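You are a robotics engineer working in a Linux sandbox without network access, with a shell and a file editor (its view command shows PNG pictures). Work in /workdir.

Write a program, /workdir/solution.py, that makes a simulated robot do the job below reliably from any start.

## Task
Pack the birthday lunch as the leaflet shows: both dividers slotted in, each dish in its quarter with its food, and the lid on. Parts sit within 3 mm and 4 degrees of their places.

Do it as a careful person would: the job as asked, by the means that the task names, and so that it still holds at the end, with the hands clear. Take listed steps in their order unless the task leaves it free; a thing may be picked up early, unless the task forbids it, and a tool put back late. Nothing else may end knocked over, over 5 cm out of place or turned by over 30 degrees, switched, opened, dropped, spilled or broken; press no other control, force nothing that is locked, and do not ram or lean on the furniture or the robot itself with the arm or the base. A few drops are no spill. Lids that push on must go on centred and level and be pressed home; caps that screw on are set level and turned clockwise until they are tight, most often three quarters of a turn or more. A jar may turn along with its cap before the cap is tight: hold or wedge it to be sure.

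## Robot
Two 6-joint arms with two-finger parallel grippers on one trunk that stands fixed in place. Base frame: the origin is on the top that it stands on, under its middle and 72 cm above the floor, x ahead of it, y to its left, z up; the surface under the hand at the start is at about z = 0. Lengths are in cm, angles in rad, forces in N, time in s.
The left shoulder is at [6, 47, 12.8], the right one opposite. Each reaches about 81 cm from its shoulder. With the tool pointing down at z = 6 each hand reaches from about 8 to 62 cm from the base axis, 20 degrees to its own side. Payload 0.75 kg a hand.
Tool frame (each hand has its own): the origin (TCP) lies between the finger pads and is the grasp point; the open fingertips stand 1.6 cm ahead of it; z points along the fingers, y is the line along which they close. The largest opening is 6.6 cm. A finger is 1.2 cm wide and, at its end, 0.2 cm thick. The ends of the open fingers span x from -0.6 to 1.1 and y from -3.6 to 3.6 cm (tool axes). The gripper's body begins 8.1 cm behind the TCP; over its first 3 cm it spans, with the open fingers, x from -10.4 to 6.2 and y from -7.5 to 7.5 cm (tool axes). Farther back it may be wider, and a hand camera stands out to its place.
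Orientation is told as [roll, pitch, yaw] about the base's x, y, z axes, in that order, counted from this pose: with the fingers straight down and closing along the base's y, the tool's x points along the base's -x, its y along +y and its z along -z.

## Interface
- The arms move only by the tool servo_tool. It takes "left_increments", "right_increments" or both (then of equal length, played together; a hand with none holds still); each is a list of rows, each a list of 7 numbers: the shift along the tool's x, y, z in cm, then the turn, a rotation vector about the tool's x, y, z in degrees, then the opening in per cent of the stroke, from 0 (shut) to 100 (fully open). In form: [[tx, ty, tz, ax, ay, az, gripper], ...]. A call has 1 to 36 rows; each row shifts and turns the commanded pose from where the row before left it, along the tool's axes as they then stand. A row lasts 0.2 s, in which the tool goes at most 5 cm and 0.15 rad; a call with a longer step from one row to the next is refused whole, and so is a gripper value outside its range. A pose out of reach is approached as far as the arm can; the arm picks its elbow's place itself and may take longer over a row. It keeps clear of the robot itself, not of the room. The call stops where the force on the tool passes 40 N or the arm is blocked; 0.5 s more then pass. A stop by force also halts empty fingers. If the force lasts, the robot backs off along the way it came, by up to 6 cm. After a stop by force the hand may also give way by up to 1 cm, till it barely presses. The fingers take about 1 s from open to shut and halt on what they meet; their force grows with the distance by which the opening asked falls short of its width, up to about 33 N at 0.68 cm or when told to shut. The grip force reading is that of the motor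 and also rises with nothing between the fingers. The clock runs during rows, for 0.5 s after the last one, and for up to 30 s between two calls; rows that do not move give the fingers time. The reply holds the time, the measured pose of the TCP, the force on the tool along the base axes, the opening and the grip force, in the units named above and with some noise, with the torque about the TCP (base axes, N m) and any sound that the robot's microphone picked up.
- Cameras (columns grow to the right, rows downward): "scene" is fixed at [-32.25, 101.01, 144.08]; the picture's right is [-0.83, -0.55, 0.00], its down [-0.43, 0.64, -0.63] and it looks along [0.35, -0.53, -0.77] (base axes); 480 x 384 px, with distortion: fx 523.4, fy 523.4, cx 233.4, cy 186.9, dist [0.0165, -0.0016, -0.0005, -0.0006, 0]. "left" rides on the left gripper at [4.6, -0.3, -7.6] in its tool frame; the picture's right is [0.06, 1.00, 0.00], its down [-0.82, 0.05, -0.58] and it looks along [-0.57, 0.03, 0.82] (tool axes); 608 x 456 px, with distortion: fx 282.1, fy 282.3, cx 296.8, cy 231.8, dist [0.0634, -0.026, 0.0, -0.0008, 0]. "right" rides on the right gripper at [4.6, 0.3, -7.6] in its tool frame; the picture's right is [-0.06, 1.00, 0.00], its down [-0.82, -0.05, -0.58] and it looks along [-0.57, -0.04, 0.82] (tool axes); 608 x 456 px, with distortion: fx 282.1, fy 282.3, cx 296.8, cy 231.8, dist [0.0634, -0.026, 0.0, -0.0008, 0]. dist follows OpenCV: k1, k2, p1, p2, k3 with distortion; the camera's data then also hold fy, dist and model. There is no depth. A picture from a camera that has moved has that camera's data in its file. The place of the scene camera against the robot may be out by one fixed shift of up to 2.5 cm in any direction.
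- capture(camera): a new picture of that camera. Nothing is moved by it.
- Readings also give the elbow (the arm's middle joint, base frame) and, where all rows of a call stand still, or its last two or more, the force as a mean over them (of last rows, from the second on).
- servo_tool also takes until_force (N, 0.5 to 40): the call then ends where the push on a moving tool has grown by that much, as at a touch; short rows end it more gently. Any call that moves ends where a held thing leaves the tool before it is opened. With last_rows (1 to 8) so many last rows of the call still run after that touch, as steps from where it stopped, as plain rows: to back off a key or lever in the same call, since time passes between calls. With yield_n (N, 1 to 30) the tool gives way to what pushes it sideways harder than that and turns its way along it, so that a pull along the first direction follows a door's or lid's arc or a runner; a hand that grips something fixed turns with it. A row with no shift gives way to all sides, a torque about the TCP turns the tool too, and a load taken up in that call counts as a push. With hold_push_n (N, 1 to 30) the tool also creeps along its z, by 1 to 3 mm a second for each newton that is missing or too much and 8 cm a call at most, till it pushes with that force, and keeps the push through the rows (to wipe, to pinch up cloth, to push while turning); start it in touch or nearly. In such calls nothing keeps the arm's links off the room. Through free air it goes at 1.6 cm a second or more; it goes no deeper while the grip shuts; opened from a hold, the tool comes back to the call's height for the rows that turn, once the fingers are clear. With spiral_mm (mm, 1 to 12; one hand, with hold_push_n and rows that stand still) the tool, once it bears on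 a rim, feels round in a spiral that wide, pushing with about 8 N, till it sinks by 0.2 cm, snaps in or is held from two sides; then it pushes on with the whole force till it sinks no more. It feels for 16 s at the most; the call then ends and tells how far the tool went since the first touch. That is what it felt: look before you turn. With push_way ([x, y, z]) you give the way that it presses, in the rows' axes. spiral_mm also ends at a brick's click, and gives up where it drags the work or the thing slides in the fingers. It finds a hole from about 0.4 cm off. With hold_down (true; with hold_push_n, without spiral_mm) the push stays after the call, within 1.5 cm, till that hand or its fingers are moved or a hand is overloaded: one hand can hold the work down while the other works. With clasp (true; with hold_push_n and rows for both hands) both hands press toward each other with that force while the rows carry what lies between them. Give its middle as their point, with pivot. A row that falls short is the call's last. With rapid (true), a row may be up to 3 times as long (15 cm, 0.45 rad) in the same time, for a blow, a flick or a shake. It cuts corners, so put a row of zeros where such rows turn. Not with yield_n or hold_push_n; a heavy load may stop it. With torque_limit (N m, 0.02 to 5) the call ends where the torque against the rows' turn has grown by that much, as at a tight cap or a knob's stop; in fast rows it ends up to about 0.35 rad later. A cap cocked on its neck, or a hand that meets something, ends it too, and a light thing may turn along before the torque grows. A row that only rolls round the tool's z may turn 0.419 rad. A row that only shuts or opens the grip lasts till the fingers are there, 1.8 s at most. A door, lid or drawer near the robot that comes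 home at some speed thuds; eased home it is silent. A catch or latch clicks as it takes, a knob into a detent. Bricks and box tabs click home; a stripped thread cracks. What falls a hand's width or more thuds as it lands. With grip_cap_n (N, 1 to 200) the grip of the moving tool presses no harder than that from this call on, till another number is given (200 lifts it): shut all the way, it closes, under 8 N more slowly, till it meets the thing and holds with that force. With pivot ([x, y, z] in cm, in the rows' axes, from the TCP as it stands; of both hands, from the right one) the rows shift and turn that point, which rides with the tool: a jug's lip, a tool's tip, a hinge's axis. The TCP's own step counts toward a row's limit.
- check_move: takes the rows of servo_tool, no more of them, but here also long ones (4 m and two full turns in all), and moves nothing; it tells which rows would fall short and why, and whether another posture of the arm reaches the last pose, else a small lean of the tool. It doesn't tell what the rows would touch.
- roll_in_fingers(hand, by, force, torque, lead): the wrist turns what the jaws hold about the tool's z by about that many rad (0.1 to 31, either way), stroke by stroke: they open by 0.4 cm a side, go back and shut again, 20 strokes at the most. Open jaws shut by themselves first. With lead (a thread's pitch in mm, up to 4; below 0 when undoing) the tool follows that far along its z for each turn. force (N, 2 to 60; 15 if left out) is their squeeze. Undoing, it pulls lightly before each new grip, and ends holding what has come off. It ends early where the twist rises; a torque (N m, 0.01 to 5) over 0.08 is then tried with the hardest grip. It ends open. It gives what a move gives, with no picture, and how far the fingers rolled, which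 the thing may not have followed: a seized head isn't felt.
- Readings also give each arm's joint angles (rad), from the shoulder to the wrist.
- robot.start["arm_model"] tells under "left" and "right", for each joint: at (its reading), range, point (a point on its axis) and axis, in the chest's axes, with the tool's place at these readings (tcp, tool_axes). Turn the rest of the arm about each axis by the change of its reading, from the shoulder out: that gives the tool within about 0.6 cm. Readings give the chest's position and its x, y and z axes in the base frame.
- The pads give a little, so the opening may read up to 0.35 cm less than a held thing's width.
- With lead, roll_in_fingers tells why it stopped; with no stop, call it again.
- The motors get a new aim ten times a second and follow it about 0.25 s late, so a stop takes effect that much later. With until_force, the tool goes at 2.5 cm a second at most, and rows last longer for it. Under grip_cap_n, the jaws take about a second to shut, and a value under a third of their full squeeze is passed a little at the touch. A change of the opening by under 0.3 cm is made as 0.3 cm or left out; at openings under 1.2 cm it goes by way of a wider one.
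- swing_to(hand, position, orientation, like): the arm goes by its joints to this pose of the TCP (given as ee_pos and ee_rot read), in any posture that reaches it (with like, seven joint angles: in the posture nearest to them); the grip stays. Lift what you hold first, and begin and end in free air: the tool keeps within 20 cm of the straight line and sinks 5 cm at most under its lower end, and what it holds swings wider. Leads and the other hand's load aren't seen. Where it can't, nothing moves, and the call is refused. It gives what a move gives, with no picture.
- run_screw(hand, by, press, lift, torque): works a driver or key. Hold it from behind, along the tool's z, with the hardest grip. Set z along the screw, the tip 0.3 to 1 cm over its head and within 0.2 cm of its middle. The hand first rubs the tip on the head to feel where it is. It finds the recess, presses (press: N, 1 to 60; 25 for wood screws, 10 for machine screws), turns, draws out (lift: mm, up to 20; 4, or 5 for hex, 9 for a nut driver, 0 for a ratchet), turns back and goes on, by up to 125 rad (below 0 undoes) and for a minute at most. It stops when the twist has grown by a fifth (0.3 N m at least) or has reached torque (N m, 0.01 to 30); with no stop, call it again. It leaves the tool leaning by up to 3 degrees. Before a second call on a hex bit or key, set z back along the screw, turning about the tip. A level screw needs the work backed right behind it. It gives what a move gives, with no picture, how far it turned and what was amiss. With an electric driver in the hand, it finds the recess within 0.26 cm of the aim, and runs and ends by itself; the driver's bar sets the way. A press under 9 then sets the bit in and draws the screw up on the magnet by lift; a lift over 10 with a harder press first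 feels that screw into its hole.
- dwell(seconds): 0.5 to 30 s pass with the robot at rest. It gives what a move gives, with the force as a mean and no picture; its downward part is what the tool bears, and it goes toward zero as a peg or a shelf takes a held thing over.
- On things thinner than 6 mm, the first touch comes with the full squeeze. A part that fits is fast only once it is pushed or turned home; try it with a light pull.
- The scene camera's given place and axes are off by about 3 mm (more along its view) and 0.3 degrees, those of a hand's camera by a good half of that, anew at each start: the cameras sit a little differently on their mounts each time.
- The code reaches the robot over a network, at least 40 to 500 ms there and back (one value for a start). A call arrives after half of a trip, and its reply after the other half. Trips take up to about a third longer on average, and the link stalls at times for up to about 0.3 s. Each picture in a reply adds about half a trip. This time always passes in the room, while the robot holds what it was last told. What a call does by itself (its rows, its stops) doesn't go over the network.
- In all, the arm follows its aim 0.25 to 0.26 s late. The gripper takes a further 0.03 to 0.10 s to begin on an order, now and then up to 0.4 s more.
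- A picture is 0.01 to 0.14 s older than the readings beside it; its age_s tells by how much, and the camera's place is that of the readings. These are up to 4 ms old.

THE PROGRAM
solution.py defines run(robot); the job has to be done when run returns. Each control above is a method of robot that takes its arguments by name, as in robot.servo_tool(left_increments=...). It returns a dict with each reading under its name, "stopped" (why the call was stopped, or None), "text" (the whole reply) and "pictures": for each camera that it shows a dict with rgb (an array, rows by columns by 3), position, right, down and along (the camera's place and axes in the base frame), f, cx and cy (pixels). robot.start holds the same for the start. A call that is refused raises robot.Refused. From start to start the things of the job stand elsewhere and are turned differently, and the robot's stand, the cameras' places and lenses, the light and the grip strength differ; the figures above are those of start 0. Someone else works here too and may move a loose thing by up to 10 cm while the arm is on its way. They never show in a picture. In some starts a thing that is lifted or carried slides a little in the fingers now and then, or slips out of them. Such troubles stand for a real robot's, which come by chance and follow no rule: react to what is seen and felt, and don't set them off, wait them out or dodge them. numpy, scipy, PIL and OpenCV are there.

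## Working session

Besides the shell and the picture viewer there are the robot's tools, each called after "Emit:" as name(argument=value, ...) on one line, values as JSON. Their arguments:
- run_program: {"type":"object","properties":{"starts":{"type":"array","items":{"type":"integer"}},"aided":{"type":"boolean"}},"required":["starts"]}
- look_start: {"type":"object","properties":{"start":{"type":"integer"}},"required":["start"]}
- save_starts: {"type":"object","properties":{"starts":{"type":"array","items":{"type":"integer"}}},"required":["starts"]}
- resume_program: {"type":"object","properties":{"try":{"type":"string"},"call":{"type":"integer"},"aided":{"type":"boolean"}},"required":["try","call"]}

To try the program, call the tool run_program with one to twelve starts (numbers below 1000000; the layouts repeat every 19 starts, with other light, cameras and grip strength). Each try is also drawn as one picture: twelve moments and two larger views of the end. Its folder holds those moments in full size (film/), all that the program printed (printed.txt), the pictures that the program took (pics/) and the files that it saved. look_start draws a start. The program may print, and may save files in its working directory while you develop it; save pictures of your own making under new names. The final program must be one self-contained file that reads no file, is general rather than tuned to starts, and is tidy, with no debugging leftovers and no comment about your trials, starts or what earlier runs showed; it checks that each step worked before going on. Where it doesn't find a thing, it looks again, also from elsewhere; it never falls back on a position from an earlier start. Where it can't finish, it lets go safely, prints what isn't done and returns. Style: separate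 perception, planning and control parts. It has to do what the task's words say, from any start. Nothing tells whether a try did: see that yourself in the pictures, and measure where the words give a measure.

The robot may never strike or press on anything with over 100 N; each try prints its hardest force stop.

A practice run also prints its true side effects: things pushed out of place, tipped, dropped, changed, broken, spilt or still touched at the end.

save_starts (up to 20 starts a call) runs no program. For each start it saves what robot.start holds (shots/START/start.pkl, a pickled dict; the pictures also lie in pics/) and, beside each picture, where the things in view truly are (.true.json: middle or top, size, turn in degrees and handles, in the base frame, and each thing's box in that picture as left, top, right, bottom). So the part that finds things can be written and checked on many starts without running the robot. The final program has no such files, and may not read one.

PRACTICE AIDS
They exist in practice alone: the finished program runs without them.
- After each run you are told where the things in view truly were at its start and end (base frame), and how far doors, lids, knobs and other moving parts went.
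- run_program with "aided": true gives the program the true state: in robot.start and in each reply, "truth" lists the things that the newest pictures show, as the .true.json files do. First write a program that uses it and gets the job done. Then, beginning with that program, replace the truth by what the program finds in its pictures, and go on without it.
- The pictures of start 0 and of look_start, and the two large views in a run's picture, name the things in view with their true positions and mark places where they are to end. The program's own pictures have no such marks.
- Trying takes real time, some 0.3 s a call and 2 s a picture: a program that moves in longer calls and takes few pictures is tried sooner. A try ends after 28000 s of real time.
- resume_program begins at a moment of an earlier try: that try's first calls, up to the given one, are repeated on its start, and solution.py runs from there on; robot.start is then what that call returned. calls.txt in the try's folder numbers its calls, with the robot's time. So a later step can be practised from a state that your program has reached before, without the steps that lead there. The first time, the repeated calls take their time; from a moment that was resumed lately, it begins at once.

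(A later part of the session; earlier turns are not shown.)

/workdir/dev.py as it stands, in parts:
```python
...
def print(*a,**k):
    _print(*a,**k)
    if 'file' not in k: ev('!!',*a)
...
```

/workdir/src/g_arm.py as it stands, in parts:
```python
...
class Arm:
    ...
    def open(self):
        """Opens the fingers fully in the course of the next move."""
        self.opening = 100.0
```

```bash
cd /workdir && cat build.sh && wc -l src/* && cat src/h_pack.py
```

```text
#!/bin/bash
# usage: build.sh [extra files...]
cd /workdir; cat src/[a-y]_*.py "$@" > solution.py
   117 src/a_head.py
   305 src/b_job.py
   192 src/c_view.py
   127 src/d_calib.py
   168 src/e_fit.py
   287 src/e_world.py
   116 src/f_kin.py
   255 src/f_plan.py
   205 src/g_arm.py
   457 src/h_pack.py
  2229 total
MOST_TRIES = 16
# How far a thing may be from its goal (sideways, in height, in its turn and in its tilt), by the
# way in which it goes in. A divider's slots and the case's rim do not let a thing down that is off.
ALLOWED = {"plain": np.array([0.26, 0.3, 3.6 * DEG, 4 * DEG]),
           "slot": np.array([0.6, 1.1, 2 * DEG, 4 * DEG]),
           "plug": np.array([1.2, 0.28, 4 * DEG, 2 * DEG])}
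AIMED_FOR = {"plain": np.array([0.18, 0.3, 2.2 * DEG, 4 * DEG]),
             "slot": ALLOWED["slot"],
             "plug": np.array([1.2, 0.26, 4 * DEG, 1.5 * DEG])}


@dataclass
class Load:
    """What the working hand holds."""
    thing: Thing
    leg: Leg
    held: np.ndarray     # its pose in the tool frame
    width: float         # the opening at which the fingers met it

    @property
    def points(self):
        return apply(self.held, self.thing.kind.box)

    @property
    def resting(self):
        """Its pose in the tool frame once it stands on something and no longer droops."""
        closing = self.held[:3, :3] @ self.leg.hold[:3, 1]
        return pose(PAD, turn((-np.arctan2(closing[2], closing[1]), 0, 0))) @ pose(-PAD) @ self.held


class Packer:
    """Does the job, thing by thing."""

    def __init__(self, robot):
        chest = np.array(robot.start["chest position"])
        calibration = Calibration({hand: Kinematics(robot.start["arm_model"][hand], chest) for hand in SIDES})
        self.world = World(calibration)
        self.planner = Planner(self.world)
        self.arms = {hand: Arm(robot, hand, calibration) for hand in SIDES}
        self.arm = self.arms["right"]
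        self.load, self.case_in_doubt = None, False

    # ---- getting about

    def use(self, hand):
        """Makes one arm the working one, and parks the other. A stop of either arm resets the aims of both."""
        if hand != self.arm.hand:
            self.travel(self.planner.parking(self.arm.hand))
            self.arm = self.arms[hand]
            self.arm.synchronise()

    def load_points(self):
        return [self.load.points] if self.load else []

    def rise(self):
        above = self.planner.aloft(self.arm.tool, self.load_points())
        if above[2, 3] > self.arm.tool[2, 3] + 0.3:
            self.arm.follow(self.arm.kinematics.lift(self.arm.q, above, 1.5 if self.load else 2.5, self.arm.true_pose))
        if not self.arm.in_step and not self.load:
            self.arm.synchronise()

    def travel(self, target):
        """Takes the hand over everything to a pose, or to above it if it is low."""
        self.rise()
        load = self.load_points()
        self.arm.follow(self.planner.crossing(self.arm.hand, self.arm.q, self.planner.aloft(target, load), load), 1)

    # ---- looking

    def pictures(self, hand, point, distance, sights=ONE_SIGHT, yaw=None, along=None):
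        """Pictures of a point, from a hand if it can see it, else from the other."""
        def plan(arm):
            facing = yaw_of(arm.tool @ pose(rotation=FINGERS_DOWN)) if yaw is None else yaw
            tools, cost = self.planner.viewpoints(arm.hand, arm.camera, point, distance, sights, facing, along)
            return cost + 4 * (arm.hand != hand), arm.hand, tools

        cost, hand, tools = min(map(plan, self.arms.values()), key=lambda option: option[0])
        if not np.isfinite(cost):
            raise Trouble("no hand can look at a place")
        self.use(hand)
        self.arm.open()
        views = []
        for tool in tools:
            self.travel(tool)
            views.append(self.arm.look())
        return views

    def get_bearings(self):
        """Looks over the table, and measures each arm's errors against the case."""
        views = []
        for hand, side in SIDES.items():
            own = [self.pictures(hand, np.array([x, y * side, 2]), 33, yaw=0)[0] for x, y in LOOKOUTS[:3]]
            self.arm.mount = measure_mount(own)
            for view in own:
                view.remount(self.arm.mount)
            views += own
        self.world.find_case(views)
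        for hand in reversed(SIDES):
            self.gauge(hand, ((-20, 21), (-75, 20), (20, 16)))
        for view in views:
            view.tool = self.world.calibration.tool(view.hand, view.q)
            self.world.take_in(view)

    def gauge(self, hand, standpoints):
        """Measures an arm against the case's rim from some standpoints (yaw, distance)."""
        for attempt in range(3):
            results = [self.world.register(self.pictures(hand, apply(self.world.case, CASE_HEIGHT * UP), distance,
                                                         yaw=(yaw + 25 * attempt) * DEG * SIDES[hand])[0])
                       for yaw, distance in standpoints]
            if 2 * sum(results) > len(results):
                return
            self.world.find_case([self.pictures(hand, np.array([27, y, 2]), 36, yaw=0)[0] for y in (12, -12)])
        raise Trouble("the case was not found")

    def search(self, thing):
        """Looks over the table for a thing, nearest first to where it was last seen."""
        targets = [(np.array([x, y * side, 2]), None) for x, y in LOOKOUTS for side in SIDES.values()]
        if thing.last is not None:
            targets.append((apply(thing.last, thing.kind.middle), thing.kind.heading_at(thing.last)))
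            targets.sort(key=lambda target: length(target[0] - thing.last[:3, 3]))
        for point, along in targets:
            with suppress(Trouble):
                views = self.pictures("left" if point[1] > 0 else "right", point, 28,
                                      yaw=0.8 * np.sin(2 * thing.tries), along=along)
                self.world.take_in(views[0], thing)
                sighting = self.world.locate(thing, views)
                if sighting:
                    return self.world.claim(thing, sighting.place, sighting.score)
        thing.not_at.clear()
        raise Trouble(f"the {thing.name} was not found")

    def examine(self, thing, hand):
        """Finds out just how a thing lies."""
        kind, place = thing.kind, self.world.place(thing)
        middle = apply(place, kind.middle)
        views = self.pictures(hand, middle, max(15, 11 + kind.radius), STEREO_SIGHTS,
                              2.4 * thing.tries if thing.tries else None, kind.heading_at(place))
        seated = thing.packed is not None and kind.seat != "plain"
        rim_in_sight = thing.packed is not None and kind.seat != "plug"
        if rim_in_sight and not any([self.world.register(view) for view in views]):
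            self.gauge(self.arm.hand, ((0, 21),))
            raise Trouble("the case's rim did not show")
        sighting = seated and self.world.locate_seated(thing, views) or self.world.locate(thing, views)
        if sighting is None:
            thing.not_at += [middle] * (thing.tries > 2)
            if thing.packed is None or thing.tries > 1:
                self.world.note(thing, None, 0.0)
            raise Trouble(f"the {thing.name} is not where it was seen")
        self.world.claim(thing, sighting.place, sighting.score)
        self.world.take_in(views[0], thing)
        if length(apply(sighting.place, kind.middle) - middle) > 3:
            raise Trouble(f"the {thing.name} lies elsewhere than it was seen")

    def look_at_load(self):
        """Measures how the load sits in the hand. Returns the picture, with the load left out."""
        view, load = self.arm.look(), self.load
        load.held, slid = seen_in_hand(load.thing.kind, view, load.held)
        if slid and load.leg.to_goal and load.thing.kind.seat != "plain":
            raise Trouble(f"the {load.thing.name} has slid in the fingers")
        view.hide(apply(view.tool, load.points))
        return view

    # ---- taking and letting go

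    def take(self, thing, leg):
        arm, opening = self.arm, self.planner.opening(thing, self.world.place(thing), leg)

        def over_it():
            place = self.world.place(thing)
            tool = place @ leg.hold
            depth = np.max((apply(place, thing.kind.box) - apply(tool, PAD)) @ way_out(tool))
            return shifted(tool, (depth + 1.1) * way_out(tool))

        self.travel(over_it())
        view = arm.look()
        if thing.packed is not None and thing.kind.seat != "plug":
            self.world.register(view)
        self.world.confirm(thing, view, 0.6)
        arm.grip(opening)
        arm.move(self.planner.aloft(over_it()))
        arm.move(over_it(), 2.0)
        arm.settle(over_it(), 0.12, 0.25, tries=5)
        self.world.confirm(thing, arm.look(), 0.08)
        place = self.world.place(thing)
        arm.move(place @ leg.hold, 0.6)
        arm.settle(place @ leg.hold, 0.12, 0.15, tries=4)
        before = arm.tool
        arm.grip(0, thing.kind.squeeze)
        if not arm.holds(leg.width):
            trouble = Trouble(f"the fingers closed on {arm.width} cm instead of the {thing.name}")
            arm.grip(opening)
            raise trouble
        at_touch = min(before, arm.tool, key=lambda tool: tool[2, 3])
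        self.load = Load(thing, leg, gripped(inverse(at_touch) @ place, leg.hold), arm.width)
        self.world.note(thing, None, 0.0)
        self.rise()

    def pass_on(self):
        """Lets the other hand take the load over in the air."""
        giver, load, leg = self.arm, self.load, self.load.leg.then
        taker = self.arms[leg.hand]
        self.travel(self.tool_for(load.leg.end))
        place = giver.tool @ load.held
        taker.synchronise()
        try:
            taker.open()
            taker.follow(self.planner.crossing(leg.hand, taker.q, place @ leg.hold @ pose(-8 * UP)), 1)
            taker.grip(leg.width + 2 * PASSING_GAP)
            taker.move(place @ leg.hold, 1.0)
            taker.settle(place @ leg.hold, 0.15, 0.15, tries=4)
            taker.grip(0, load.thing.kind.squeeze)
            if not taker.holds(leg.width):
                raise Trouble(f"the other hand did not get hold of the {load.thing.name}")
            held = gripped(inverse(taker.tool) @ giver.tool @ load.held, leg.hold)
            self.arm, self.load = taker, Load(load.thing, self.planner.refuge(load.thing, leg), held, taker.width)
        finally:
            self.withdraw(*((giver, load.width) if self.arm is taker else (taker, leg.width)))
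        self.travel(self.tool_for(self.load.leg.end))

    def withdraw(self, arm, width):
        """Opens a hand that is at the other one's load, backs it off and parks it."""
        arm.grip(width + 2 * PASSING_GAP)
        arm.move(arm.tool @ pose(-8 * UP), 1.5)
        arm.follow(self.planner.crossing(arm.hand, arm.q, self.planner.parking(arm.hand)), 1)

    def let_go(self):
        """Opens the fingers and takes them away. If a dish is in their way, they open a little higher up."""
        thing, leg, place = self.load.thing, self.load.leg, self.arm.tool @ self.load.resting
        opening = self.planner.opening(thing, place, replace(leg, hold=inverse(self.load.resting)))
        self.arm.grip(opening)
        for _ in range(3):
            if thing.kind.is_food and self.arm.width < opening - 0.12:
                self.arm.grip(0)
                self.arm.move(raised(self.arm.tool, 0.35), 0.5)
                self.arm.grip(opening)
        self.load = None
        self.world.note(thing, place, FOUND)
        self.rise()

    # ---- putting down

    def tool_for(self, place):
        return place @ inverse(self.load.resting)

    def bring(self, place, speed=1.0, **options):
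        """Moves the load in a straight line to a pose."""
        return self.arm.move(self.tool_for(place), speed, **options)

    def steady(self, place, **tolerances):
        return self.arm.settle(self.tool_for(place), **tolerances)

    def lower(self, place, speed):
        """Lowers the load onto something. A dish that hangs askew is held lightly, so that it can come level."""
        self.bring(place, speed, **({"grip_cap_n": LIGHT_SQUEEZE} if self.load.thing.kind.hangs_by_wall else {}))

    def press_home(self, place, speed):
        """Lowers the load to a pose till it bears on something, and checks that it got there."""
        if not self.bring(raised(place, -1.6), speed, until_force=12):
            raise Trouble(f"the {self.load.thing.name} met nothing to bear on")
        if (self.arm.tool @ self.load.resting)[2, 3] > place[2, 3] + 0.45:
            raise Trouble(f"the {self.load.thing.name} did not go all the way down")

    def deliver(self):
        """Takes the load to the end of its leg and lets it go."""
        if self.load.leg.then:
            self.look_at_load()
            self.pass_on()
        leg, seat = self.load.leg, self.load.thing.kind.seat
        view = self.look_at_load()
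        if not leg.to_goal:
            self.set_aside(leg.end)
        elif seat == "plug":
            self.plug_in(leg.end)
        else:
            self.sight_rim(view)
            self.travel(self.tool_for(self.world.case @ leg.end))
            self.slot_in(leg.end) if seat == "slot" else self.set_in(leg.end)
        self.let_go()

    def sight_rim(self, view):
        """Measures the loaded hand against the case's rim, near the load's goal."""
        for rise in (0, 4, 8):
            over = self.planner.aloft(self.tool_for(self.world.case @ self.load.leg.end), self.load_points())
            self.travel(self.planner.rim_standpoint(view, over, rise))
            if self.world.register(self.look_at_load()):
                return
        self.case_in_doubt = True
        raise Trouble("the case's rim did not show")

    def set_aside(self, place):
        self.travel(self.tool_for(place))
        self.bring(raised(place, 2.2), 1.5)
        self.steady(raised(place, 2.2), aside=0.12, height=0.2, tries=5)
        if self.load.thing.kind.seat == "plain":
            self.lower(raised(place, 0.05), 0.5)
        else:
            self.bring(raised(place, -1.0), 0.4, until_force=12)

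    def set_in(self, goal):
        def over(height):
            return raised(self.world.case @ goal, height)

        self.arm.settle(self.planner.aloft(self.tool_for(over(0)), self.load_points()), 0.15, 0.4, tries=3)
        self.bring(over(2.2), 1.5)
        self.world.register(self.look_at_load())
        self.lower(over(0.15), 0.6)
        self.steady(over(0.15), tries=15)

    def slot_in(self, goal):
        """Dips one end of a divider into the case, slides that to the wall, levels it, and lowers it
        with a slight sway, so that both ends find their slots."""
        half, end = self.load.thing.kind.solids[0].half[0], np.sign(self.load.held[0, 0])
        corner = np.array([end * half, 0, 0])

        def dipped(rise, outward, height, aside=0.0):
            tipped = pose(corner + (end * outward, aside, height - CASE_FLOOR), turn((0, end * rise / (2 * half), 0)))
            return self.world.case @ goal @ tipped @ pose(-corner)

        self.bring(dipped(1.4, -0.45, 6.1))
        self.steady(dipped(1.4, -0.45, 6.1), aside=0.15, height=0.2, tries=4)
        if not self.world.register(self.look_at_load()):
            self.case_in_doubt = True
            raise Trouble("the case's rim did not show")
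        self.bring(dipped(1.4, -0.45, 5.05), 0.5)
        self.steady(dipped(1.4, -0.45, 5.05), aside=0.08, spin=0.4 * DEG, tilt=0.7 * DEG)
        self.world.calibration.loosen_case(0.2, 0.015)
        for step in ((1.4, 0.2, 5.05), (0, 0.2, 5.05)):
            self.bring(dipped(*step), 0.15)
        self.arm.trace([self.tool_for(dipped(0, 0.05, 5.05 - share, 0.25 * np.sin(6 * np.pi * share)))
                        for share in np.linspace(0, 1, 25)])
        self.press_home(self.world.case @ goal, 0.4)

    def plug_in(self, goal):
        """Lowers the lid in small circles, so that its skirt finds the case's mouth."""
        place = self.world.case @ goal
        self.travel(self.tool_for(place))
        self.look_at_load()
        self.bring(raised(place, 1.2))
        self.steady(raised(place, 1.2), aside=0.1, spin=0.4 * DEG, tilt=0.7 * DEG)
        self.case_in_doubt = True
        self.arm.trace([self.tool_for(shifted(place, 0.3 * np.sin(np.pi * share) ** 0.5 * heading(6 * np.pi * share)
                                              + 0.8 * (1 - share) * UP)) for share in np.linspace(0, 1, 30)])
        self.press_home(place, 0.2)

    # ---- the job

    def is_home(self, thing, leniency):
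        """Whether a thing is as near its goal as is aimed for (leniency 0) or as is allowed (1)."""
        aimed_for, allowed = AIMED_FOR[thing.kind.seat], ALLOWED[thing.kind.seat]
        return np.all(self.world.miss(thing) < aimed_for + leniency * (allowed - aimed_for))

    def pack(self, thing, leniency=0.0):
        """Works on a thing till it is seen to be at its goal."""
        for _ in range(MOST_TRIES):
            try:
                self.recover()
                if thing.place is None:
                    self.search(thing)
                self.examine(thing, self.hand_for(thing))
                if self.is_home(thing, max(leniency, np.clip(thing.carries / 2 - 1.5, 0, 1))):
                    return
                self.carry(thing)
            except SETBACKS as trouble:
                print(f"{thing.name}: {trouble}")
                thing.tries += 1
        raise Trouble(f"the {thing.name} could not be put in its place")

    def hand_for(self, thing):
        with suppress(Trouble):
            if thing.packed is None:
                return self.planner.next_leg(thing, self.arm.hand).hand
        return self.arm.hand

    def carry(self, thing):
        leg = self.planner.next_leg(thing, self.arm.hand, 0.7 * thing.tries)
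        if leg.hand != self.arm.hand:
            self.examine(thing, leg.hand)
            leg = self.planner.next_leg(thing, self.arm.hand, 0.7 * thing.tries)
            self.use(leg.hand)
        if thing.packed is None:
            thing.origin = thing.place
        if thing.kind.seat == "plug" and thing.packed is not None:
            leg = self.planner.refuge(thing, leg) if thing.carries % 2 == 0 else leg
        elif thing.kind.seat == "plug":
            self.gauge(leg.hand, ((-80, 21), (-100, 18)))
            self.use(leg.hand)
        self.take(thing, leg)
        thing.carries += leg.to_goal
        self.deliver()

    def recover(self):
        """Frees the hand after a trouble, and finds the case again if it may have moved."""
        if self.load:
            thing = self.load.thing
            self.arm.grip(0, thing.kind.squeeze)
            if self.arm.width < max(self.load.width - 0.8, 0.4 * self.load.width):
                fallen = levelled(thing.kind, self.arm.tool @ self.load.held)
                thing.last, self.load = raised(fallen, LYING_LEVEL - fallen[2, 3]), None
                print(f"The {thing.name} slipped out of the fingers.")
            else:
                self.load.leg = self.planner.refuge(thing, self.load.leg)
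                self.rise()
                self.deliver()
        self.rise()
        if self.case_in_doubt and self.world.things[-1].packed is None:
            self.gauge(self.arm.hand, ((0, 21),))
            self.case_in_doubt = False

    def work(self):
        """Packs the things in the leaflet's order, and looks them all over before the lid goes on."""
        *contents, cover = self.world.things
        self.get_bearings()
        for thing in contents:
            self.pack(thing)
        for _ in range(4):
            carries = [thing.carries for thing in contents]
            for thing in contents[2:]:
                self.pack(thing, 0.5)
            if carries == [thing.carries for thing in contents]:
                break
        self.pack(cover)

    def finish(self):
        """Lets go of what is held, and takes the hand clear."""
        with suppress(*SETBACKS):
            self.recover()
        with suppress(*SETBACKS):
            if self.load:
                self.arm.move(raised(self.arm.tool, -self.arm.tool[2, 3]), 0.5, until_force=6)
                self.let_go()
            self.travel(self.planner.parking(self.arm.hand))

    def report(self):
        """Prints how far each thing was last seen from its place, and what is not done."""
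        packed = [(thing, self.world.miss(thing)) for thing in self.world.things if thing.packed is not None]
        print("Off their places:", ", ".join(f"{thing.name} {10 * miss[0]:.1f} mm {miss[2] / DEG:.1f} deg"
                                             for thing, miss in packed))
        left = [thing.name for thing in self.world.things if not self.is_home(thing, 1.0)]
        print(f"Not done: {', '.join(left)}." if left else "The lunch is packed.")


def gripped(held, hold):
    """A thing's pose in the tool frame once the closing fingers have centred and squared it."""
    squared = Rotation.align_vectors([(0, 1, 0)], [held[:3, :3] @ hold[:3, 1]])[0].as_matrix()
    held = pose(PAD, squared) @ pose(-PAD) @ held
    return shifted(held, (0, -apply(held @ hold, PAD)[1], 0))


def run(robot):
    packer = Packer(robot)
    try:
        packer.work()
    except SETBACKS as trouble:
        print(f"Stopped: {trouble}.")
    finally:
        packer.finish()
    packer.report()
```

```bash
cd /workdir && sed -n 96,122p runs/035_start151/events.txt | cut -c1-260; sed -n 346,358p runs/035_start151/texts.txt | cut -c1-220; cat src/g_arm.py
```

```text
317   rim False (27.51 -15.17 0.00 y-89.5 t0.0)
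318   steady True 0 [-0.01  0.04  0.1   0.06  0.01  0.02]
320   leads r [ 1 -1 -3  2  2 -1] [-1  0  0  0  1  0]
324 locate blue dish r 0.78/0.92 (32.18 -9.34 0.62 y89.8 t0.0) true(32.6 -9.3 0.6 y-90.0 t0)
324   home True [0.02 0.02 0.74 0.02] (-5.80 4.72 0.62 y179.3 t0.0)
328 locate omelette r 0.85/0.94 (9.83 14.56 0.00 y-58.8 t0.0) true(10.4 14.7 0.0 y-60.0 t0)
330   confirm 0.81/1.00 [ 0.03 -0.03 -0.    0.02]
336   confirm 0.89/1.00 [-0.06 -0.03  0.03 -0.17]
339   took r goal cost 4.8 pitch 25 w 3.63
340   inhand SLID [ -0.1   -0.01  -0.13   0.   -10.56   0.19] true(10.5 14.6 7.2 y-60.0 t0) (10.08 14.10 7.28 y-59.2 t10.9)
342   inhand firm [ 0.02  0.   -0.02 -0.01 -0.07  0.06] true(25.0 -28.6 7.1 y-90.0 t11) (24.61 -28.90 7.23 y-89.3 t0.1)
347   inhand SLID [-0.04 -0.01  0.13  0.03 -4.86  0.14] true(23.2 -22.9 3.0 y-90.0 t11) (22.75 -23.13 3.07 y-89.5 t4.7)
354 !! omelette: the right arm stopped: stopped in row 1 (right hand): the force on the tool passed its limit at 43 N (the readings are from after the stop); the commanded pose is now the measured one
357   inhand firm [ 0.    0.   -0.    0.01  0.    0.03] true(23.7 -22.3 7.0 y-90.0 t17) (23.32 -22.37 7.21 y-90.0 t1.7)
364   steady False 5 [ 0.18 -0.23 -0.16 -1.44 -0.39 -0.23]
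368   leads r [-16   2   3   0  -7 -15] [ 2 11 15  8 -1 -5]
373 locate omelette r 0.86/0.92 (9.74 14.48 0.01 y-57.5 t0.0) true(10.4 14.6 0.0 y-58.0 t0)
376   confirm 0.86/1.00 [ 0.09 -0.06  0.   -0.86]
382   confirm 0.88/1.00 [-0.03 -0.01  0.02  0.12]
387   took r goal cost 5.1 pitch 18 w 3.63
388   inhand SLID [-0.1  -0.02 -0.01  0.01 -6.    0.12] true(10.2 14.5 7.0 y-59.0 t0) (9.76 14.13 7.01 y-58.4 t6.0)
391   inhand firm [ 0.02  0.   -0.03 -0.01 -0.01  0.1 ] true(23.0 -28.9 10.2 y-90.0 t6) (22.60 -29.18 10.14 y-89.4 t0.5)
394   inhand SLID [ 0.06 -0.    0.16 -0.    5.86  0.01] true(23.1 -22.8 3.2 y-89.0 t6) (22.64 -22.72 3.09 y-89.0 t6.0)
399   steady True 4 [-0.01 -0.02  0.05 -0.2   0.04 -0.14]
401   leads r [-3  1 -2  1 -3  2] [ 2  5  2  1 -1  1]
405 locate omelette r 0.78/0.93 (22.83 -23.03 1.01 y-90.2 t0.0) true(23.2 -23.0 1.0 y-90.0 t0)
405   home True [0.07 0.01 0.78 0.03] (7.79 -4.77 1.01 y-0.8 t0.0)
346 servo_tool right t=512.9 pos=[23.52, -23.96, 5.81] F=[0.8, 1.0, 0.5] w=3.63 ff=4.0 | right joints allow a turn about the tool's z of: [1.745, -4.363]
347 capture right t=None pos=None F=None w=None ff=None | taken
348 servo_tool right t=514.4 pos=[24.05, -23.38, 4.82] F=[-3.3, -0.3, 22.0] w=3.63 ff=4.1 | right joints allow a turn about the tool's z of: [2.094, -4.014]
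349 servo_tool right t=515.4 pos=[24.06, -23.38, 4.83] F=[-0.5, 4.5, 25.2] w=3.63 ff=3.8 | right joints allow a turn about the tool's z of: [2.094, -4.014]
350 servo_tool right t=516.3 pos=[24.06, -23.38, 4.82] F=[-2.7, 3.2, 32.0] w=3.63 ff=3.5 | right joints allow a turn about the tool's z of: [2.094, -4.014]
351 servo_tool right t=517.3 pos=[24.07, -23.39, 4.82] F=[-1.0, 7.6, 33.5] w=3.63 ff=4.7 | right joints allow a turn about the tool's z of: [2.094, -4.014]
352 servo_tool right t=518.2 pos=[24.07, -23.4, 4.81] F=[-0.2, 6.6, 36.7] w=3.63 ff=3.9 | right joints allow a turn about the tool's z of: [2.094, -4.014]
353 servo_tool right t=519.2 pos=[24.07, -23.41, 4.81] F=[0.4, 7.1, 38.9] w=3.63 ff=4.1 | right joints allow a turn about the tool's z of: [2.094, -4.014]
354 servo_tool right t=519.8 pos=[24.07, -23.4, 4.86] F=[-0.4, -0.4, 0.5] w=3.63 ff=4.1 | right joints allow a turn about the tool's z of: [2.094, -4.014] stops so far: 1, the hardest at 43 N stopped in row 1 (right hand
355 servo_tool right t=520.9 pos=[24.07, -23.4, 4.86] F=[0.6, 1.2, 1.4] w=3.63 ff=3.7 | right joints allow a turn about the tool's z of: [2.094, -4.014] stops so far: 1, the hardest at 43 N
356 servo_tool right t=522.4 pos=[24.06, -23.43, 9.89] F=[-0.3, -0.7, -1.7] w=3.63 ff=4.0 | right joints allow a turn about the tool's z of: [1.745, -4.363] stops so far: 1, the hardest at 43 N
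357 capture right t=None pos=None F=None w=None ff=None | taken
358 servo_tool right t=526.2 pos=[11.39, 13.86, 8.78] F=[-1.7, -4.0, -0.2] w=3.63 ff=3.8 | right joints allow a turn about the tool's z of: [1.047, -5.061] stops so far: 1, the hardest at 43 N
# =====================================================================================
# Control
# =====================================================================================

def read_pose(reading, hand):
    axes = Rotation.from_euler("xyz", reading[f"{hand}_ee_rot"]).as_matrix() @ FINGERS_DOWN
    return pose(reading[f"{hand}_ee_pos"], axes)


def picture_pose(picture):
    axes = np.c_[picture["right"], picture["down"], picture["along"]]
    return pose(picture["position"], Rotation.from_matrix(axes).as_matrix())


class Arm:
    """Moves one hand to true poses, making up for the joints' friction, and takes its pictures."""

    # By how much a joint's aim has to lead it, going down and going up, at a usual load.
    LEADS = np.array([[-1.8, -30, -12.5, -2.6, -4, -2.4], [1.8, -5, -1.5, 2.6, 4, 2.4]]) * 1e-3
    # Steps smaller than these are not worth trying: the joints stick and slip by more.
    SMALLEST = np.array([0.5, 1, 1, 4, 1.5, 3]) * 1e-3
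    NIMBLE = np.array([True, False, False, False, True, True])

    def __init__(self, robot, hand, calibration):
        self.robot, self.hand, self.calibration = robot, hand, calibration
        self.kinematics = calibration.kinematics[hand]
        self.q = self.kinematics.at
        self.take(robot.start)
        self.aim, self.lead = self.kinematics.forward(self.q), np.zeros(6)
        self.leads, self.in_step = self.LEADS.copy(), False
        self.opening = 100.0
        self.given_mount = inverse(read_pose(robot.start, hand)) @ picture_pose(robot.start["pictures"][hand])
        self.mount = self.given_mount
        self.last_view_q = self.q

    # ---- readings

    def take(self, reading):
        self.reading = reading
        angles = np.array(reading[f"{self.hand}_joint angles"])[self.kinematics.used]
        self.q = self.kinematics.refine(angles, read_pose(reading, self.hand))

    @property
    def tool(self):
        return self.true_pose(self.q)

    def true_pose(self, q):
        return self.calibration.tool(self.hand, q)

    @property
    def camera(self):
        """The camera's place in the tool frame."""
        return self.mount[:3, 3]

    @property
    def width(self):
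        return self.reading[f"{self.hand}_grip_width"]

    def holds(self, width):
        """Whether the shut fingers have met something of this width."""
        return abs(self.width - width + 0.1) <= min(0.45, 0.25 + 0.1 * width) and self.width >= 0.4 * width

    def look(self):
        """Takes a picture. Its pose tells how far the arm has sunk since the last reading; sideways
        the reading is kept, since moves are steered by that and the two differ in their bias."""
        picture = self.robot.capture(camera=self.hand)["pictures"][self.hand]
        tool = picture_pose(picture) @ inverse(self.given_mount)
        tool[:2, 3] = read_pose(self.reading, self.hand)[:2, 3]
        self.q = self.kinematics.refine(self.q, tool)
        self.calibration.arm_moved(self.hand, np.abs(self.q - self.last_view_q).max())
        self.last_view_q = self.q
        return View(picture, self.hand, self.q, self.tool, self.mount, self.width)

    # ---- moves

    def load(self, q):
        """How the friction at q compares with that at a usual load."""
        usual = np.array([0, 6.5, 3.0, 0, 0, 0])
        return np.where(usual > 0, (1 + np.abs(self.kinematics.weight_torques(q))) / (1 + usual), 1)

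    def lead_for(self, q, way):
        """The lead of each joint that is to go one way (+1 or -1); those at 0 keep theirs."""
        return np.where(way == 0, self.lead, np.where(way > 0, self.leads[1], self.leads[0]) * self.load(q))

    def resting_lead(self):
        """The leads at which shoulder and elbow stop creeping, and the other joints stay as they are."""
        kept = self.kinematics.refine(self.q + self.lead, self.aim) - self.q
        return np.where(self.NIMBLE, kept, self.leads.mean(0) * self.load(self.q))

    def send(self, aims, then_open=None, **options):
        """Plays commanded poses, and then perhaps a new opening. Returns why the robot stopped, or None."""
        rows, starts = [], []
        for aim in aims:
            step = inverse(self.aim) @ aim
            shift, spin = step[:3, 3], turn_vector(step[:3, :3])
            count = int(max(length(shift) / 4.9, length(spin) / 0.145)) + 1
            for k in range(count):
                starts.append(self.aim @ pose(shift * k / count, turn(spin * k / count)))
                rows.append([*(turn(-spin * k / count) @ shift / count), *(spin / count / DEG), self.opening])
            self.aim = aim
        if then_open is not None:
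            self.opening = then_open
            rows, starts = rows + [[0] * 6 + [then_open]] * 2, starts + [self.aim] * 2
        for first in range(0, len(rows), 36):
            chunk = [[float(value) for value in row] for row in rows[first:first + 36]]
            try:
                self.take(self.robot.servo_tool(**{f"{self.hand}_increments": chunk}, **options))
            except self.robot.Refused as refusal:
                self.aim = starts[first]
                raise Trouble(f"a move was refused: {refusal}") from refusal
            stopped = self.reading["stopped"]
            if stopped:
                self.aim, self.in_step = self.aim_after_stop(stopped, starts[first:], chunk), False
                self.lead = self.kinematics.refine(self.q, self.aim) - self.q
                return stopped
        return None

    def aim_after_stop(self, reason, starts, rows):
        measured = read_pose(self.reading, self.hand)
        if "row's line" not in reason:
            return measured
        index = int(reason.split("row ")[1].split()[0].rstrip(":")) - 1
        shift, spin = np.array(rows[index][:3]), np.array(rows[index][3:6]) * DEG
        share = apply(inverse(starts[index]), measured[:3, 3]) @ shift / max(shift @ shift, 1e-9)
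        return starts[index] @ pose(shift * share, turn(spin * np.clip(share, 0, 1)))

    def synchronise(self):
        """Makes the commanded pose known exactly. The hand has to be in free air."""
        angles = Rotation.from_matrix(self.aim[:3, :3] @ FINGERS_DOWN).as_euler("xyz")
        with suppress(self.robot.Refused):
            self.take(self.robot.swing_to(hand=self.hand, position=self.aim[:3, 3].tolist(),
                                          orientation=angles.tolist()))
            self.in_step = True

    def follow(self, joints, rest=0, **options):
        """Goes through joint angles, one row each. Tells whether a touch that was felt for ended it."""
        aims, anchor, way = [], self.q.copy(), np.zeros(6)
        for q in joints:
            moving = np.abs(q - anchor) > np.maximum(self.SMALLEST, 2e-3)
            way[moving], anchor[moving] = np.sign(q - anchor)[moving], q[moving]
            self.lead = self.lead_for(q, way)
            aims.append(self.kinematics.forward(q + self.lead))
        before = self.q
        stopped = self.send(aims + aims[-1:] * rest, **options)
        if stopped and "until_force" in options and "row's line" in stopped:
            return True
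        if stopped:
            raise Trouble(f"the {self.hand} arm stopped: {stopped}")
        if np.abs(joints[-1] - self.q).max() > 0.15:
            self.aim, self.lead, self.in_step = read_pose(self.reading, self.hand), np.zeros(6), False
            raise Trouble(f"the {self.hand} arm did not follow its path")
        if "until_force" not in options:
            self.learn(joints[-1], way * (np.abs(joints[-1] - before) > 0.01), 0.4)
        return False

    def learn(self, wanted, way, gain):
        short = np.clip(wanted - self.q, -0.012, 0.012) / self.load(self.q)
        for row, sign in enumerate((-1, 1)):
            self.leads[row] += np.where(way == sign, gain * short, 0)
        self.leads = np.clip(self.leads, self.LEADS - 0.02, self.LEADS + 0.02)

    def move(self, target, speed=3.0, rest=0, **options):
        return self.follow(self.kinematics.line(self.q, target, speed, self.true_pose), rest, **options)

    def trace(self, targets):
        """Goes through some poses that lie close together."""
        joints = [self.q]
        for target in targets:
            joints.append(self.kinematics.solve(target, joints[-1], self.true_pose))
        self.follow(np.array(joints[1:]))

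    def settle(self, target, aside=0.06, height=0.12, spin=0.8 * DEG, tilt=1.2 * DEG, tries=10):
        """Corrects the pose in small steps till the pads are within some tolerances of the target.
        Once height and tilt are good, shoulder and elbow rest, since they stick the most."""
        for _ in range(tries):
            error = step_between(self.tool @ pose(PAD), target @ pose(PAD))
            rough = abs(error[2]) > height or length(error[3:5]) > tilt
            if not rough and length(error[:2]) < aside and abs(error[5]) < spin:
                return True
            jacobian = self.kinematics.jacobian(self.q)
            jacobian[:3] += np.cross(jacobian[3:].T, self.tool[:3, :3] @ PAD).T
            used = np.ones(6, bool) if rough else self.NIMBLE
            weights = np.array([1, 1, 1, 15, 15, 15] if rough else [1, 1, 0.3, 2, 2, 15])
            change = np.zeros(6)
            change[used] = np.linalg.lstsq(jacobian[:, used] * weights[:, None], error * weights, rcond=1e-4)[0]
            change *= np.abs(change) > self.SMALLEST
            wanted, way = self.q + change, np.sign(change)
            self.lead = np.where(way == 0, self.resting_lead(), self.lead_for(wanted, way))
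            stopped = self.send([self.kinematics.forward(wanted + self.lead)] * 2)
            if stopped:
                raise Trouble(f"the {self.hand} arm stopped: {stopped}")
            self.learn(wanted, way, 0.3)
        return False

    def grip(self, width, force=None):
        """Lets the arm rest and sets the opening; a force caps the squeeze from now on."""
        self.lead = self.resting_lead()
        self.send([self.kinematics.forward(self.q + self.lead)], np.clip(100 * width / FULL_OPENING, 0, 100),
                  **({"grip_cap_n": force} if force else {}))

    def open(self):
        """Opens the fingers fully in the course of the next move."""
        self.opening = 100.0
```

```bash
cd /workdir && cat > tmp/fdist.py <<'E'
import re,glob,numpy as np,ast
allF=[]
for f in sorted(glob.glob('runs/03[2345]_start*/texts.txt')):
    big=[]
    for l in open(f):
        m=re.match(r'(\d+) servo_tool (\w+) t=(\S+) pos=(\[.*?\]) F=(\[.*?\]) w=(\S+)',l)
        if not m: continue
        F=np.array(ast.literal_eval(m[5])); p=ast.literal_eval(m[4])
        allF.append(np.r_[F,p[2]])
        if np.linalg.norm(F)>13: big.append((int(m[1]),round(p[2],1),m[6],[round(x) for x in F]))
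    if big: print(f[5:-10],len(big),' '.join(f"{b[0]}:z{b[1]}w{b[2]}{b[3]}".replace(' ','') for b in big[:9]))
A=np.array(allF)
hi=A[A[:,3]>12]
print(len(A),len(hi),np.percentile(np.linalg.norm(hi[:,:3],axis=1),[50,90,99,99.9,100]),np.percentile(hi[:,2],[0,1,50,99,100]))
E
./py tmp/fdist.py
```

```text
033_start1 29 207:z2.7w6.56[-2,-4,13] 208:z2.7w6.56[-1,-1,14] 209:z2.7w6.5[-2,-3,18] 210:z2.7w6.5[-2,-4,20] 344:z2.0w5.76[1,-4,17] 360:z4.0w0.61[1,-6,31] 361:z4.0w0.61[1,-6,35] 378:z4.0w0.54[1,-8,34] 379:z4.0w0.54[-1,-8,39]
033_start6 26 169:z2.7w5.59[-2,5,16] 199:z4.2w0.94[-1,-10,20] 200:z4.2w0.94[-1,-10,24] 201:z4.2w0.94[0,-8,25] 202:z4.2w0.83[0,-4,22] 203:z4.2w0.78[0,-3,24] 220:z4.0w0.71[-1,-3,28] 221:z4.0w0.71[-2,-3,33] 222:z4.0w0.71[-2,-7,33]
034_start116 21 223:z9.3w6.04[-3,-4,14] 224:z9.3w6.04[0,-4,14] 225:z9.3w6.01[-3,-5,15] 226:z9.2w5.97[-2,-3,19] 227:z9.2w5.97[-2,-6,22] 228:z9.2w5.94[-1,-3,24] 274:z6.8w6.01[-5,-14,29] 303:z7.2w6.07[-4,-13,32] 304:z7.2w6.04[-2,-8,33]
034_start117 16 455:z5.9w3.03[1,1,15] 458:z4.4w3.03[-2,2,15] 459:z4.4w3.03[-2,2,17] 460:z4.4w3.03[-1,-1,16] 461:z4.4w3.03[-1,-2,16] 462:z4.4w3.03[-2,2,20] 463:z4.4w3.03[0,-2,16] 464:z4.4w3.03[-1,0,18] 465:z4.4w3.03[0,-2,19]
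034_start129 13 487:z4.3w3.01[-2,6,12] 490:z4.3w3.01[0,-2,14] 492:z4.3w3.01[0,-1,14] 493:z4.3w3.01[1,-4,15] 494:z4.3w2.99[2,-4,18] 495:z4.3w2.99[2,-2,17] 496:z4.3w2.99[-1,4,16] 497:z4.3w2.99[2,-5,20] 498:z4.3w2.99[1,-3,21]
035_start136 13 473:z3.8w2.97[-1,1,13] 474:z3.8w2.97[1,-4,15] 475:z3.8w2.97[0,-1,14] 476:z3.8w2.97[2,-4,15] 477:z3.8w2.94[0,4,13] 478:z3.8w2.94[0,-3,17] 479:z3.8w2.94[0,2,17] 480:z3.8w2.94[0,2,16] 481:z3.7w2.94[0,-2,18]
035_start146 16 615:z5.0w2.97[-10,-10,29] 616:z5.1w2.97[-11,-9,29] 617:z5.1w2.97[-6,-6,30] 618:z5.1w2.97[-6,-7,29] 619:z5.1w2.97[-7,-10,32] 620:z5.1w2.97[-5,-9,33] 621:z5.1w2.97[-6,-9,31] 622:z5.1w2.97[-4,-7,31] 623:z5.1w2.97[-4,-7,31]
035_start148 8 583:z4.2w2.95[2,-5,12] 587:z4.2w2.95[-2,0,14] 588:z4.2w2.95[-4,8,14] 589:z4.2w2.95[-1,4,17] 590:z4.2w2.95[-2,3,15] 591:z4.2w2.95[0,1,16] 592:z4.2w2.95[-1,2,15] 593:z4.2w2.95[2,-6,14]
035_start151 6 348:z4.8w3.63[-3,0,22] 349:z4.8w3.63[0,4,25] 350:z4.8w3.63[-3,3,32] 351:z4.8w3.63[-1,8,34] 352:z4.8w3.63[0,7,37] 353:z4.8w3.63[0,7,39]
12761 1674 [2.67861888 4.42323335 5.82965609 6.76344899 7.02424373] [-3.5 -2.7 -0.2  1.8  2.2]
```

```bash
cd /workdir && awk '$1>=596 && $1<=680' runs/035_start146/events.txt | cut -c1-200; echo; awk '$1>=440 && $1<=490' runs/034_start117/events.txt | cut -c1-200; echo;  awk '$1>=455 && $1<=495' runs/035_start136/events.txt | cut -c1-200; sed -n 610,632p runs/035_start146/texts.txt | cut -c1-110
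```

```text
598   confirm 0.62/1.00 [-0.04  0.04  0.   -0.19]
605   took r goal cost 16.3 pitch 55 w 2.97
606   inhand firm [-0.   -0.02 -0.04 -0.01 -0.12  0.07] true(14.9 8.7 7.9 y85.0 t90) (16.64 8.63 9.77 y111.1 t89.4)
608   inhand firm [ 0.01  0.01 -0.    0.02 -0.08 -0.04] true(34.0 -24.5 10.7 y3.0 t1) (33.95 -24.47 10.83 y92.6 t0.3)
614   inhand firm [0. 0. 0. 0. 0. 0.] true(31.9 -24.5 3.5 y3.0 t1) (31.84 -24.43 3.56 y92.3 t0.3)
630   steady False 15 [ 0.46  0.16  1.41  0.79  0.22 -1.86]
632   leads r [  1   9   5   1 -20 -20] [ 20  20  20  20 -12   1]
636 locate pumpkin r 0.69/0.99 (32.34 -24.24 1.00 y-1.9 t0.0) true(32.4 -24.1 1.0 y-1.0 t0)
636   home False [0.5  0.   4.58 0.  ] (5.87 5.19 1.00 y85.4 t0.0)
638   confirm 0.70/1.00 [ 0.04 -0.02 -0.01  0.18]
647   confirm 0.66/1.00 [ 0.02  0.03 -0.01  0.02]
653   took r goal cost 3.2 pitch 0 w 2.97
654   inhand SLID [-0.19 -0.02  0.21  0.03  6.13  0.04] true(32.2 -23.6 7.4 y-2.0 t1) (32.24 -23.69 7.25 y-2.5 t6.6)
656   inhand firm [ 0.01 -0.    0.01  0.04  0.09 -0.16] true(33.5 -19.9 10.1 y3.0 t6) (33.77 -20.10 10.09 y2.9 t0.4)
659   inhand firm [-0.02  0.01 -0.   -0.03 -0.11  0.26] true(31.6 -24.2 3.4 y3.0 t6) (31.82 -24.30 3.32 y2.6 t0.2)
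662   steady True 2 [-0.02 -0.03  0.07 -0.05 -0.05  0.1 ]
664   leads r [  2  16  12  -6 -20  -3] [  6  20  12  20 -20   9]
668 locate pumpkin r 0.74/0.95 (31.76 -24.16 1.00 y2.3 t0.0) true(31.8 -24.1 1.0 y3.0 t0)
668   home True [0.17 0.   0.33 0.02] (5.82 4.55 1.00 y89.7 t0.0)
672 locate pink dish r 0.88/0.82 (21.87 -12.89 0.61 y-73.9 t0.1) true(21.8 -12.9 0.6 y-176.0 t0)
672   home True [0.1  0.01 0.   0.07] (-5.90 -4.79 0.61 y13.5 t0.1)
676 locate white dish r 0.98/0.90 (31.92 -24.11 0.61 y-1.9 t0.0) true(32.0 -24.0 0.6 y-178.0 t0)
676   home True [0.04 0.01 0.   0.02] (5.78 4.73 0.61 y85.4 t0.0)
680 locate green dish r 0.88/0.79 (22.52 -24.54 0.62 y91.8 t0.1) true(22.6 -24.5 0.6 y-88.0 t0)
680   home True [0.05 0.02 0.91 0.08] (5.78 -4.69 0.62 y179.1 t0.1)

447   confirm 0.43/1.00 [-0.01  0.01  0.01  0.08]
450   took l goal cost 15.9 pitch 45 w 3.03
451   inhand firm [ 0.03  0.03 -0.02  0.01 -0.04 -0.52] true(34.9 25.0 7.2 y41.0 t90) (37.10 24.33 8.86 y72.7 t89.8)
453   inhand firm [ 0.04  0.02  0.06  0.01 -0.21 -0.68] true(31.0 -5.3 7.0 y-91.0 t2) (31.02 -5.54 6.98 y-94.6 t0.6)
456   inhand firm [-0.01 -0.01  0.05  0.02 -0.15 -0.11] true(31.4 -7.2 3.6 y-91.0 t2) (31.29 -7.45 3.48 y-94.1 t0.5)
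472   steady False 15 [ 0.05 -0.27  0.77 -0.86 -0.07  0.19]
477   leads l [-10   0  -6 -11  -1  -3] [-2 20 19  0  2  7]
483 locate pumpkin l 0.70/0.97 (31.60 -7.26 1.00 y-4.2 t0.0) true(31.6 -7.2 1.0 y-94.0 t0)
483   home False [0.24 0.   0.04 0.05] (5.91 4.94 1.00 y90.0 t0.0)
490 locate pumpkin r 0.76/0.93 (31.61 -7.28 1.00 y-4.6 t0.0) true(31.6 -7.2 1.0 y-94.0 t0)

456   confirm 0.78/1.00 [-0.03  0.    0.   -0.12]
459   took l goal cost 14.7 pitch 55 w 2.97
460   inhand firm [ 0.    0.02 -0.02 -0.01 -0.16  0.2 ] true(38.4 46.8 7.3 y-11.0 t89) (38.74 45.13 8.84 y168.5 t90.0)
463   inhand firm [ 0.    0.02 -0.   -0.01 -0.19  0.26] true(28.4 -5.6 6.7 y-94.0 t1) (28.55 -5.51 6.76 y84.8 t0.5)
469   inhand firm [0. 0. 0. 0. 0. 0.] true(30.8 -7.1 2.2 y-94.0 t1) (31.00 -7.03 2.35 y84.9 t1.0)
469   rim False (26.95 -1.25 0.00 y-94.8 t0.0)
485   steady False 15 [ 0.13 -0.16  0.54 -0.24 -0.72 -0.19]
490   leads l [ -3   2 -10  -1   0  -4] [-1 20  3 15  1  4]
494 locate pumpkin l 0.81/0.91 (30.82 -6.73 1.00 y-4.2 t0.0) true(30.9 -6.7 1.0 y-93.0 t0)
494   home False [0.79 0.   0.57 0.01] (5.14 4.32 1.00 y90.6 t0.0)
610 servo_tool right t=1078.2 pos=[31.85, -25.0, 10.06] F=[-0.4, 0.2, 0.7] w=2.97 ff=5.2 | right joints allow 
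611 servo_tool right t=1079.5 pos=[31.66, -25.01, 9.99] F=[1.5, 0.0, -2.1] w=2.97 ff=5.4 | right joints allow 
612 servo_tool right t=1080.7 pos=[31.82, -24.87, 10.13] F=[0.2, 0.2, 0.9] w=2.97 ff=5.6 | right joints allow 
613 servo_tool right t=1082.2 pos=[31.93, -24.92, 6.1] F=[0.1, -0.1, -0.1] w=2.97 ff=5.5 | right joints allow 
614 capture right t=None pos=None F=None w=None ff=None | taken
615 servo_tool right t=1085.0 pos=[32.15, -24.91, 5.03] F=[-10.4, -10.5, 29.4] w=2.97 ff=5.3 | right joints al
616 servo_tool right t=1086.2 pos=[32.27, -24.82, 5.07] F=[-10.7, -8.6, 28.7] w=2.97 ff=5.2 | right joints all
617 servo_tool right t=1087.4 pos=[32.28, -24.81, 5.07] F=[-6.5, -5.8, 29.6] w=2.97 ff=5.4 | right joints allo
618 servo_tool right t=1088.6 pos=[32.29, -24.8, 5.07] F=[-6.4, -7.0, 28.7] w=2.97 ff=5.4 | right joints allow
619 servo_tool right t=1089.8 pos=[32.3, -24.79, 5.07] F=[-7.2, -9.8, 32.0] w=2.97 ff=5.5 | right joints allow
620 servo_tool right t=1091.1 pos=[32.31, -24.77, 5.06] F=[-5.0, -9.1, 32.6] w=2.97 ff=5.7 | right joints allo
621 servo_tool right t=1092.4 pos=[32.31, -24.75, 5.08] F=[-5.9, -9.3, 30.9] w=2.97 ff=4.9 | right joints allo
622 servo_tool right t=1093.6 pos=[32.32, -24.74, 5.08] F=[-3.8, -6.8, 31.4] w=2.97 ff=5.4 | right joints allo
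623 servo_tool right t=1094.8 pos=[32.32, -24.73, 5.08] F=[-3.8, -7.0, 30.8] w=2.97 ff=5.1 | right joints allo
624 servo_tool right t=1096.0 pos=[32.33, -24.72, 5.08] F=[-1.2, -7.5, 30.2] w=2.97 ff=5.2 | right joints allo
625 servo_tool right t=1097.2 pos=[32.33, -24.71, 5.08] F=[-2.3, -6.9, 30.1] w=2.97 ff=5.7 | right joints allo
626 servo_tool right t=1098.5 pos=[32.33, -24.7, 5.08] F=[-1.1, -7.8, 31.9] w=2.97 ff=5.4 | right joints allow
627 servo_tool right t=1099.8 pos=[32.36, -24.67, 5.06] F=[-1.0, -7.2, 31.3] w=2.97 ff=5.8 | right joints allo
628 servo_tool right t=1101.1 pos=[32.36, -24.67, 5.05] F=[0.8, -4.2, 30.4] w=2.97 ff=5.4 | right joints allow
629 servo_tool right t=1102.3 pos=[32.36, -24.66, 5.06] F=[0.3, -5.8, 30.8] w=2.97 ff=5.6 | right joints allow
630 servo_tool right t=1103.5 pos=[32.36, -24.65, 5.05] F=[-1.4, -6.1, 30.5] w=2.97 ff=5.3 | right joints allo
631 servo_tool right t=1105.1 pos=[32.08, -24.36, 5.21] F=[2.3, -0.7, -1.1] w=3.48 ff=0.0 | right joints allow
632 servo_tool right t=1106.4 pos=[31.54, -24.05, 9.19] F=[-0.3, 0.2, -1.7] w=3.48 ff=0.0 | right joints allow
```

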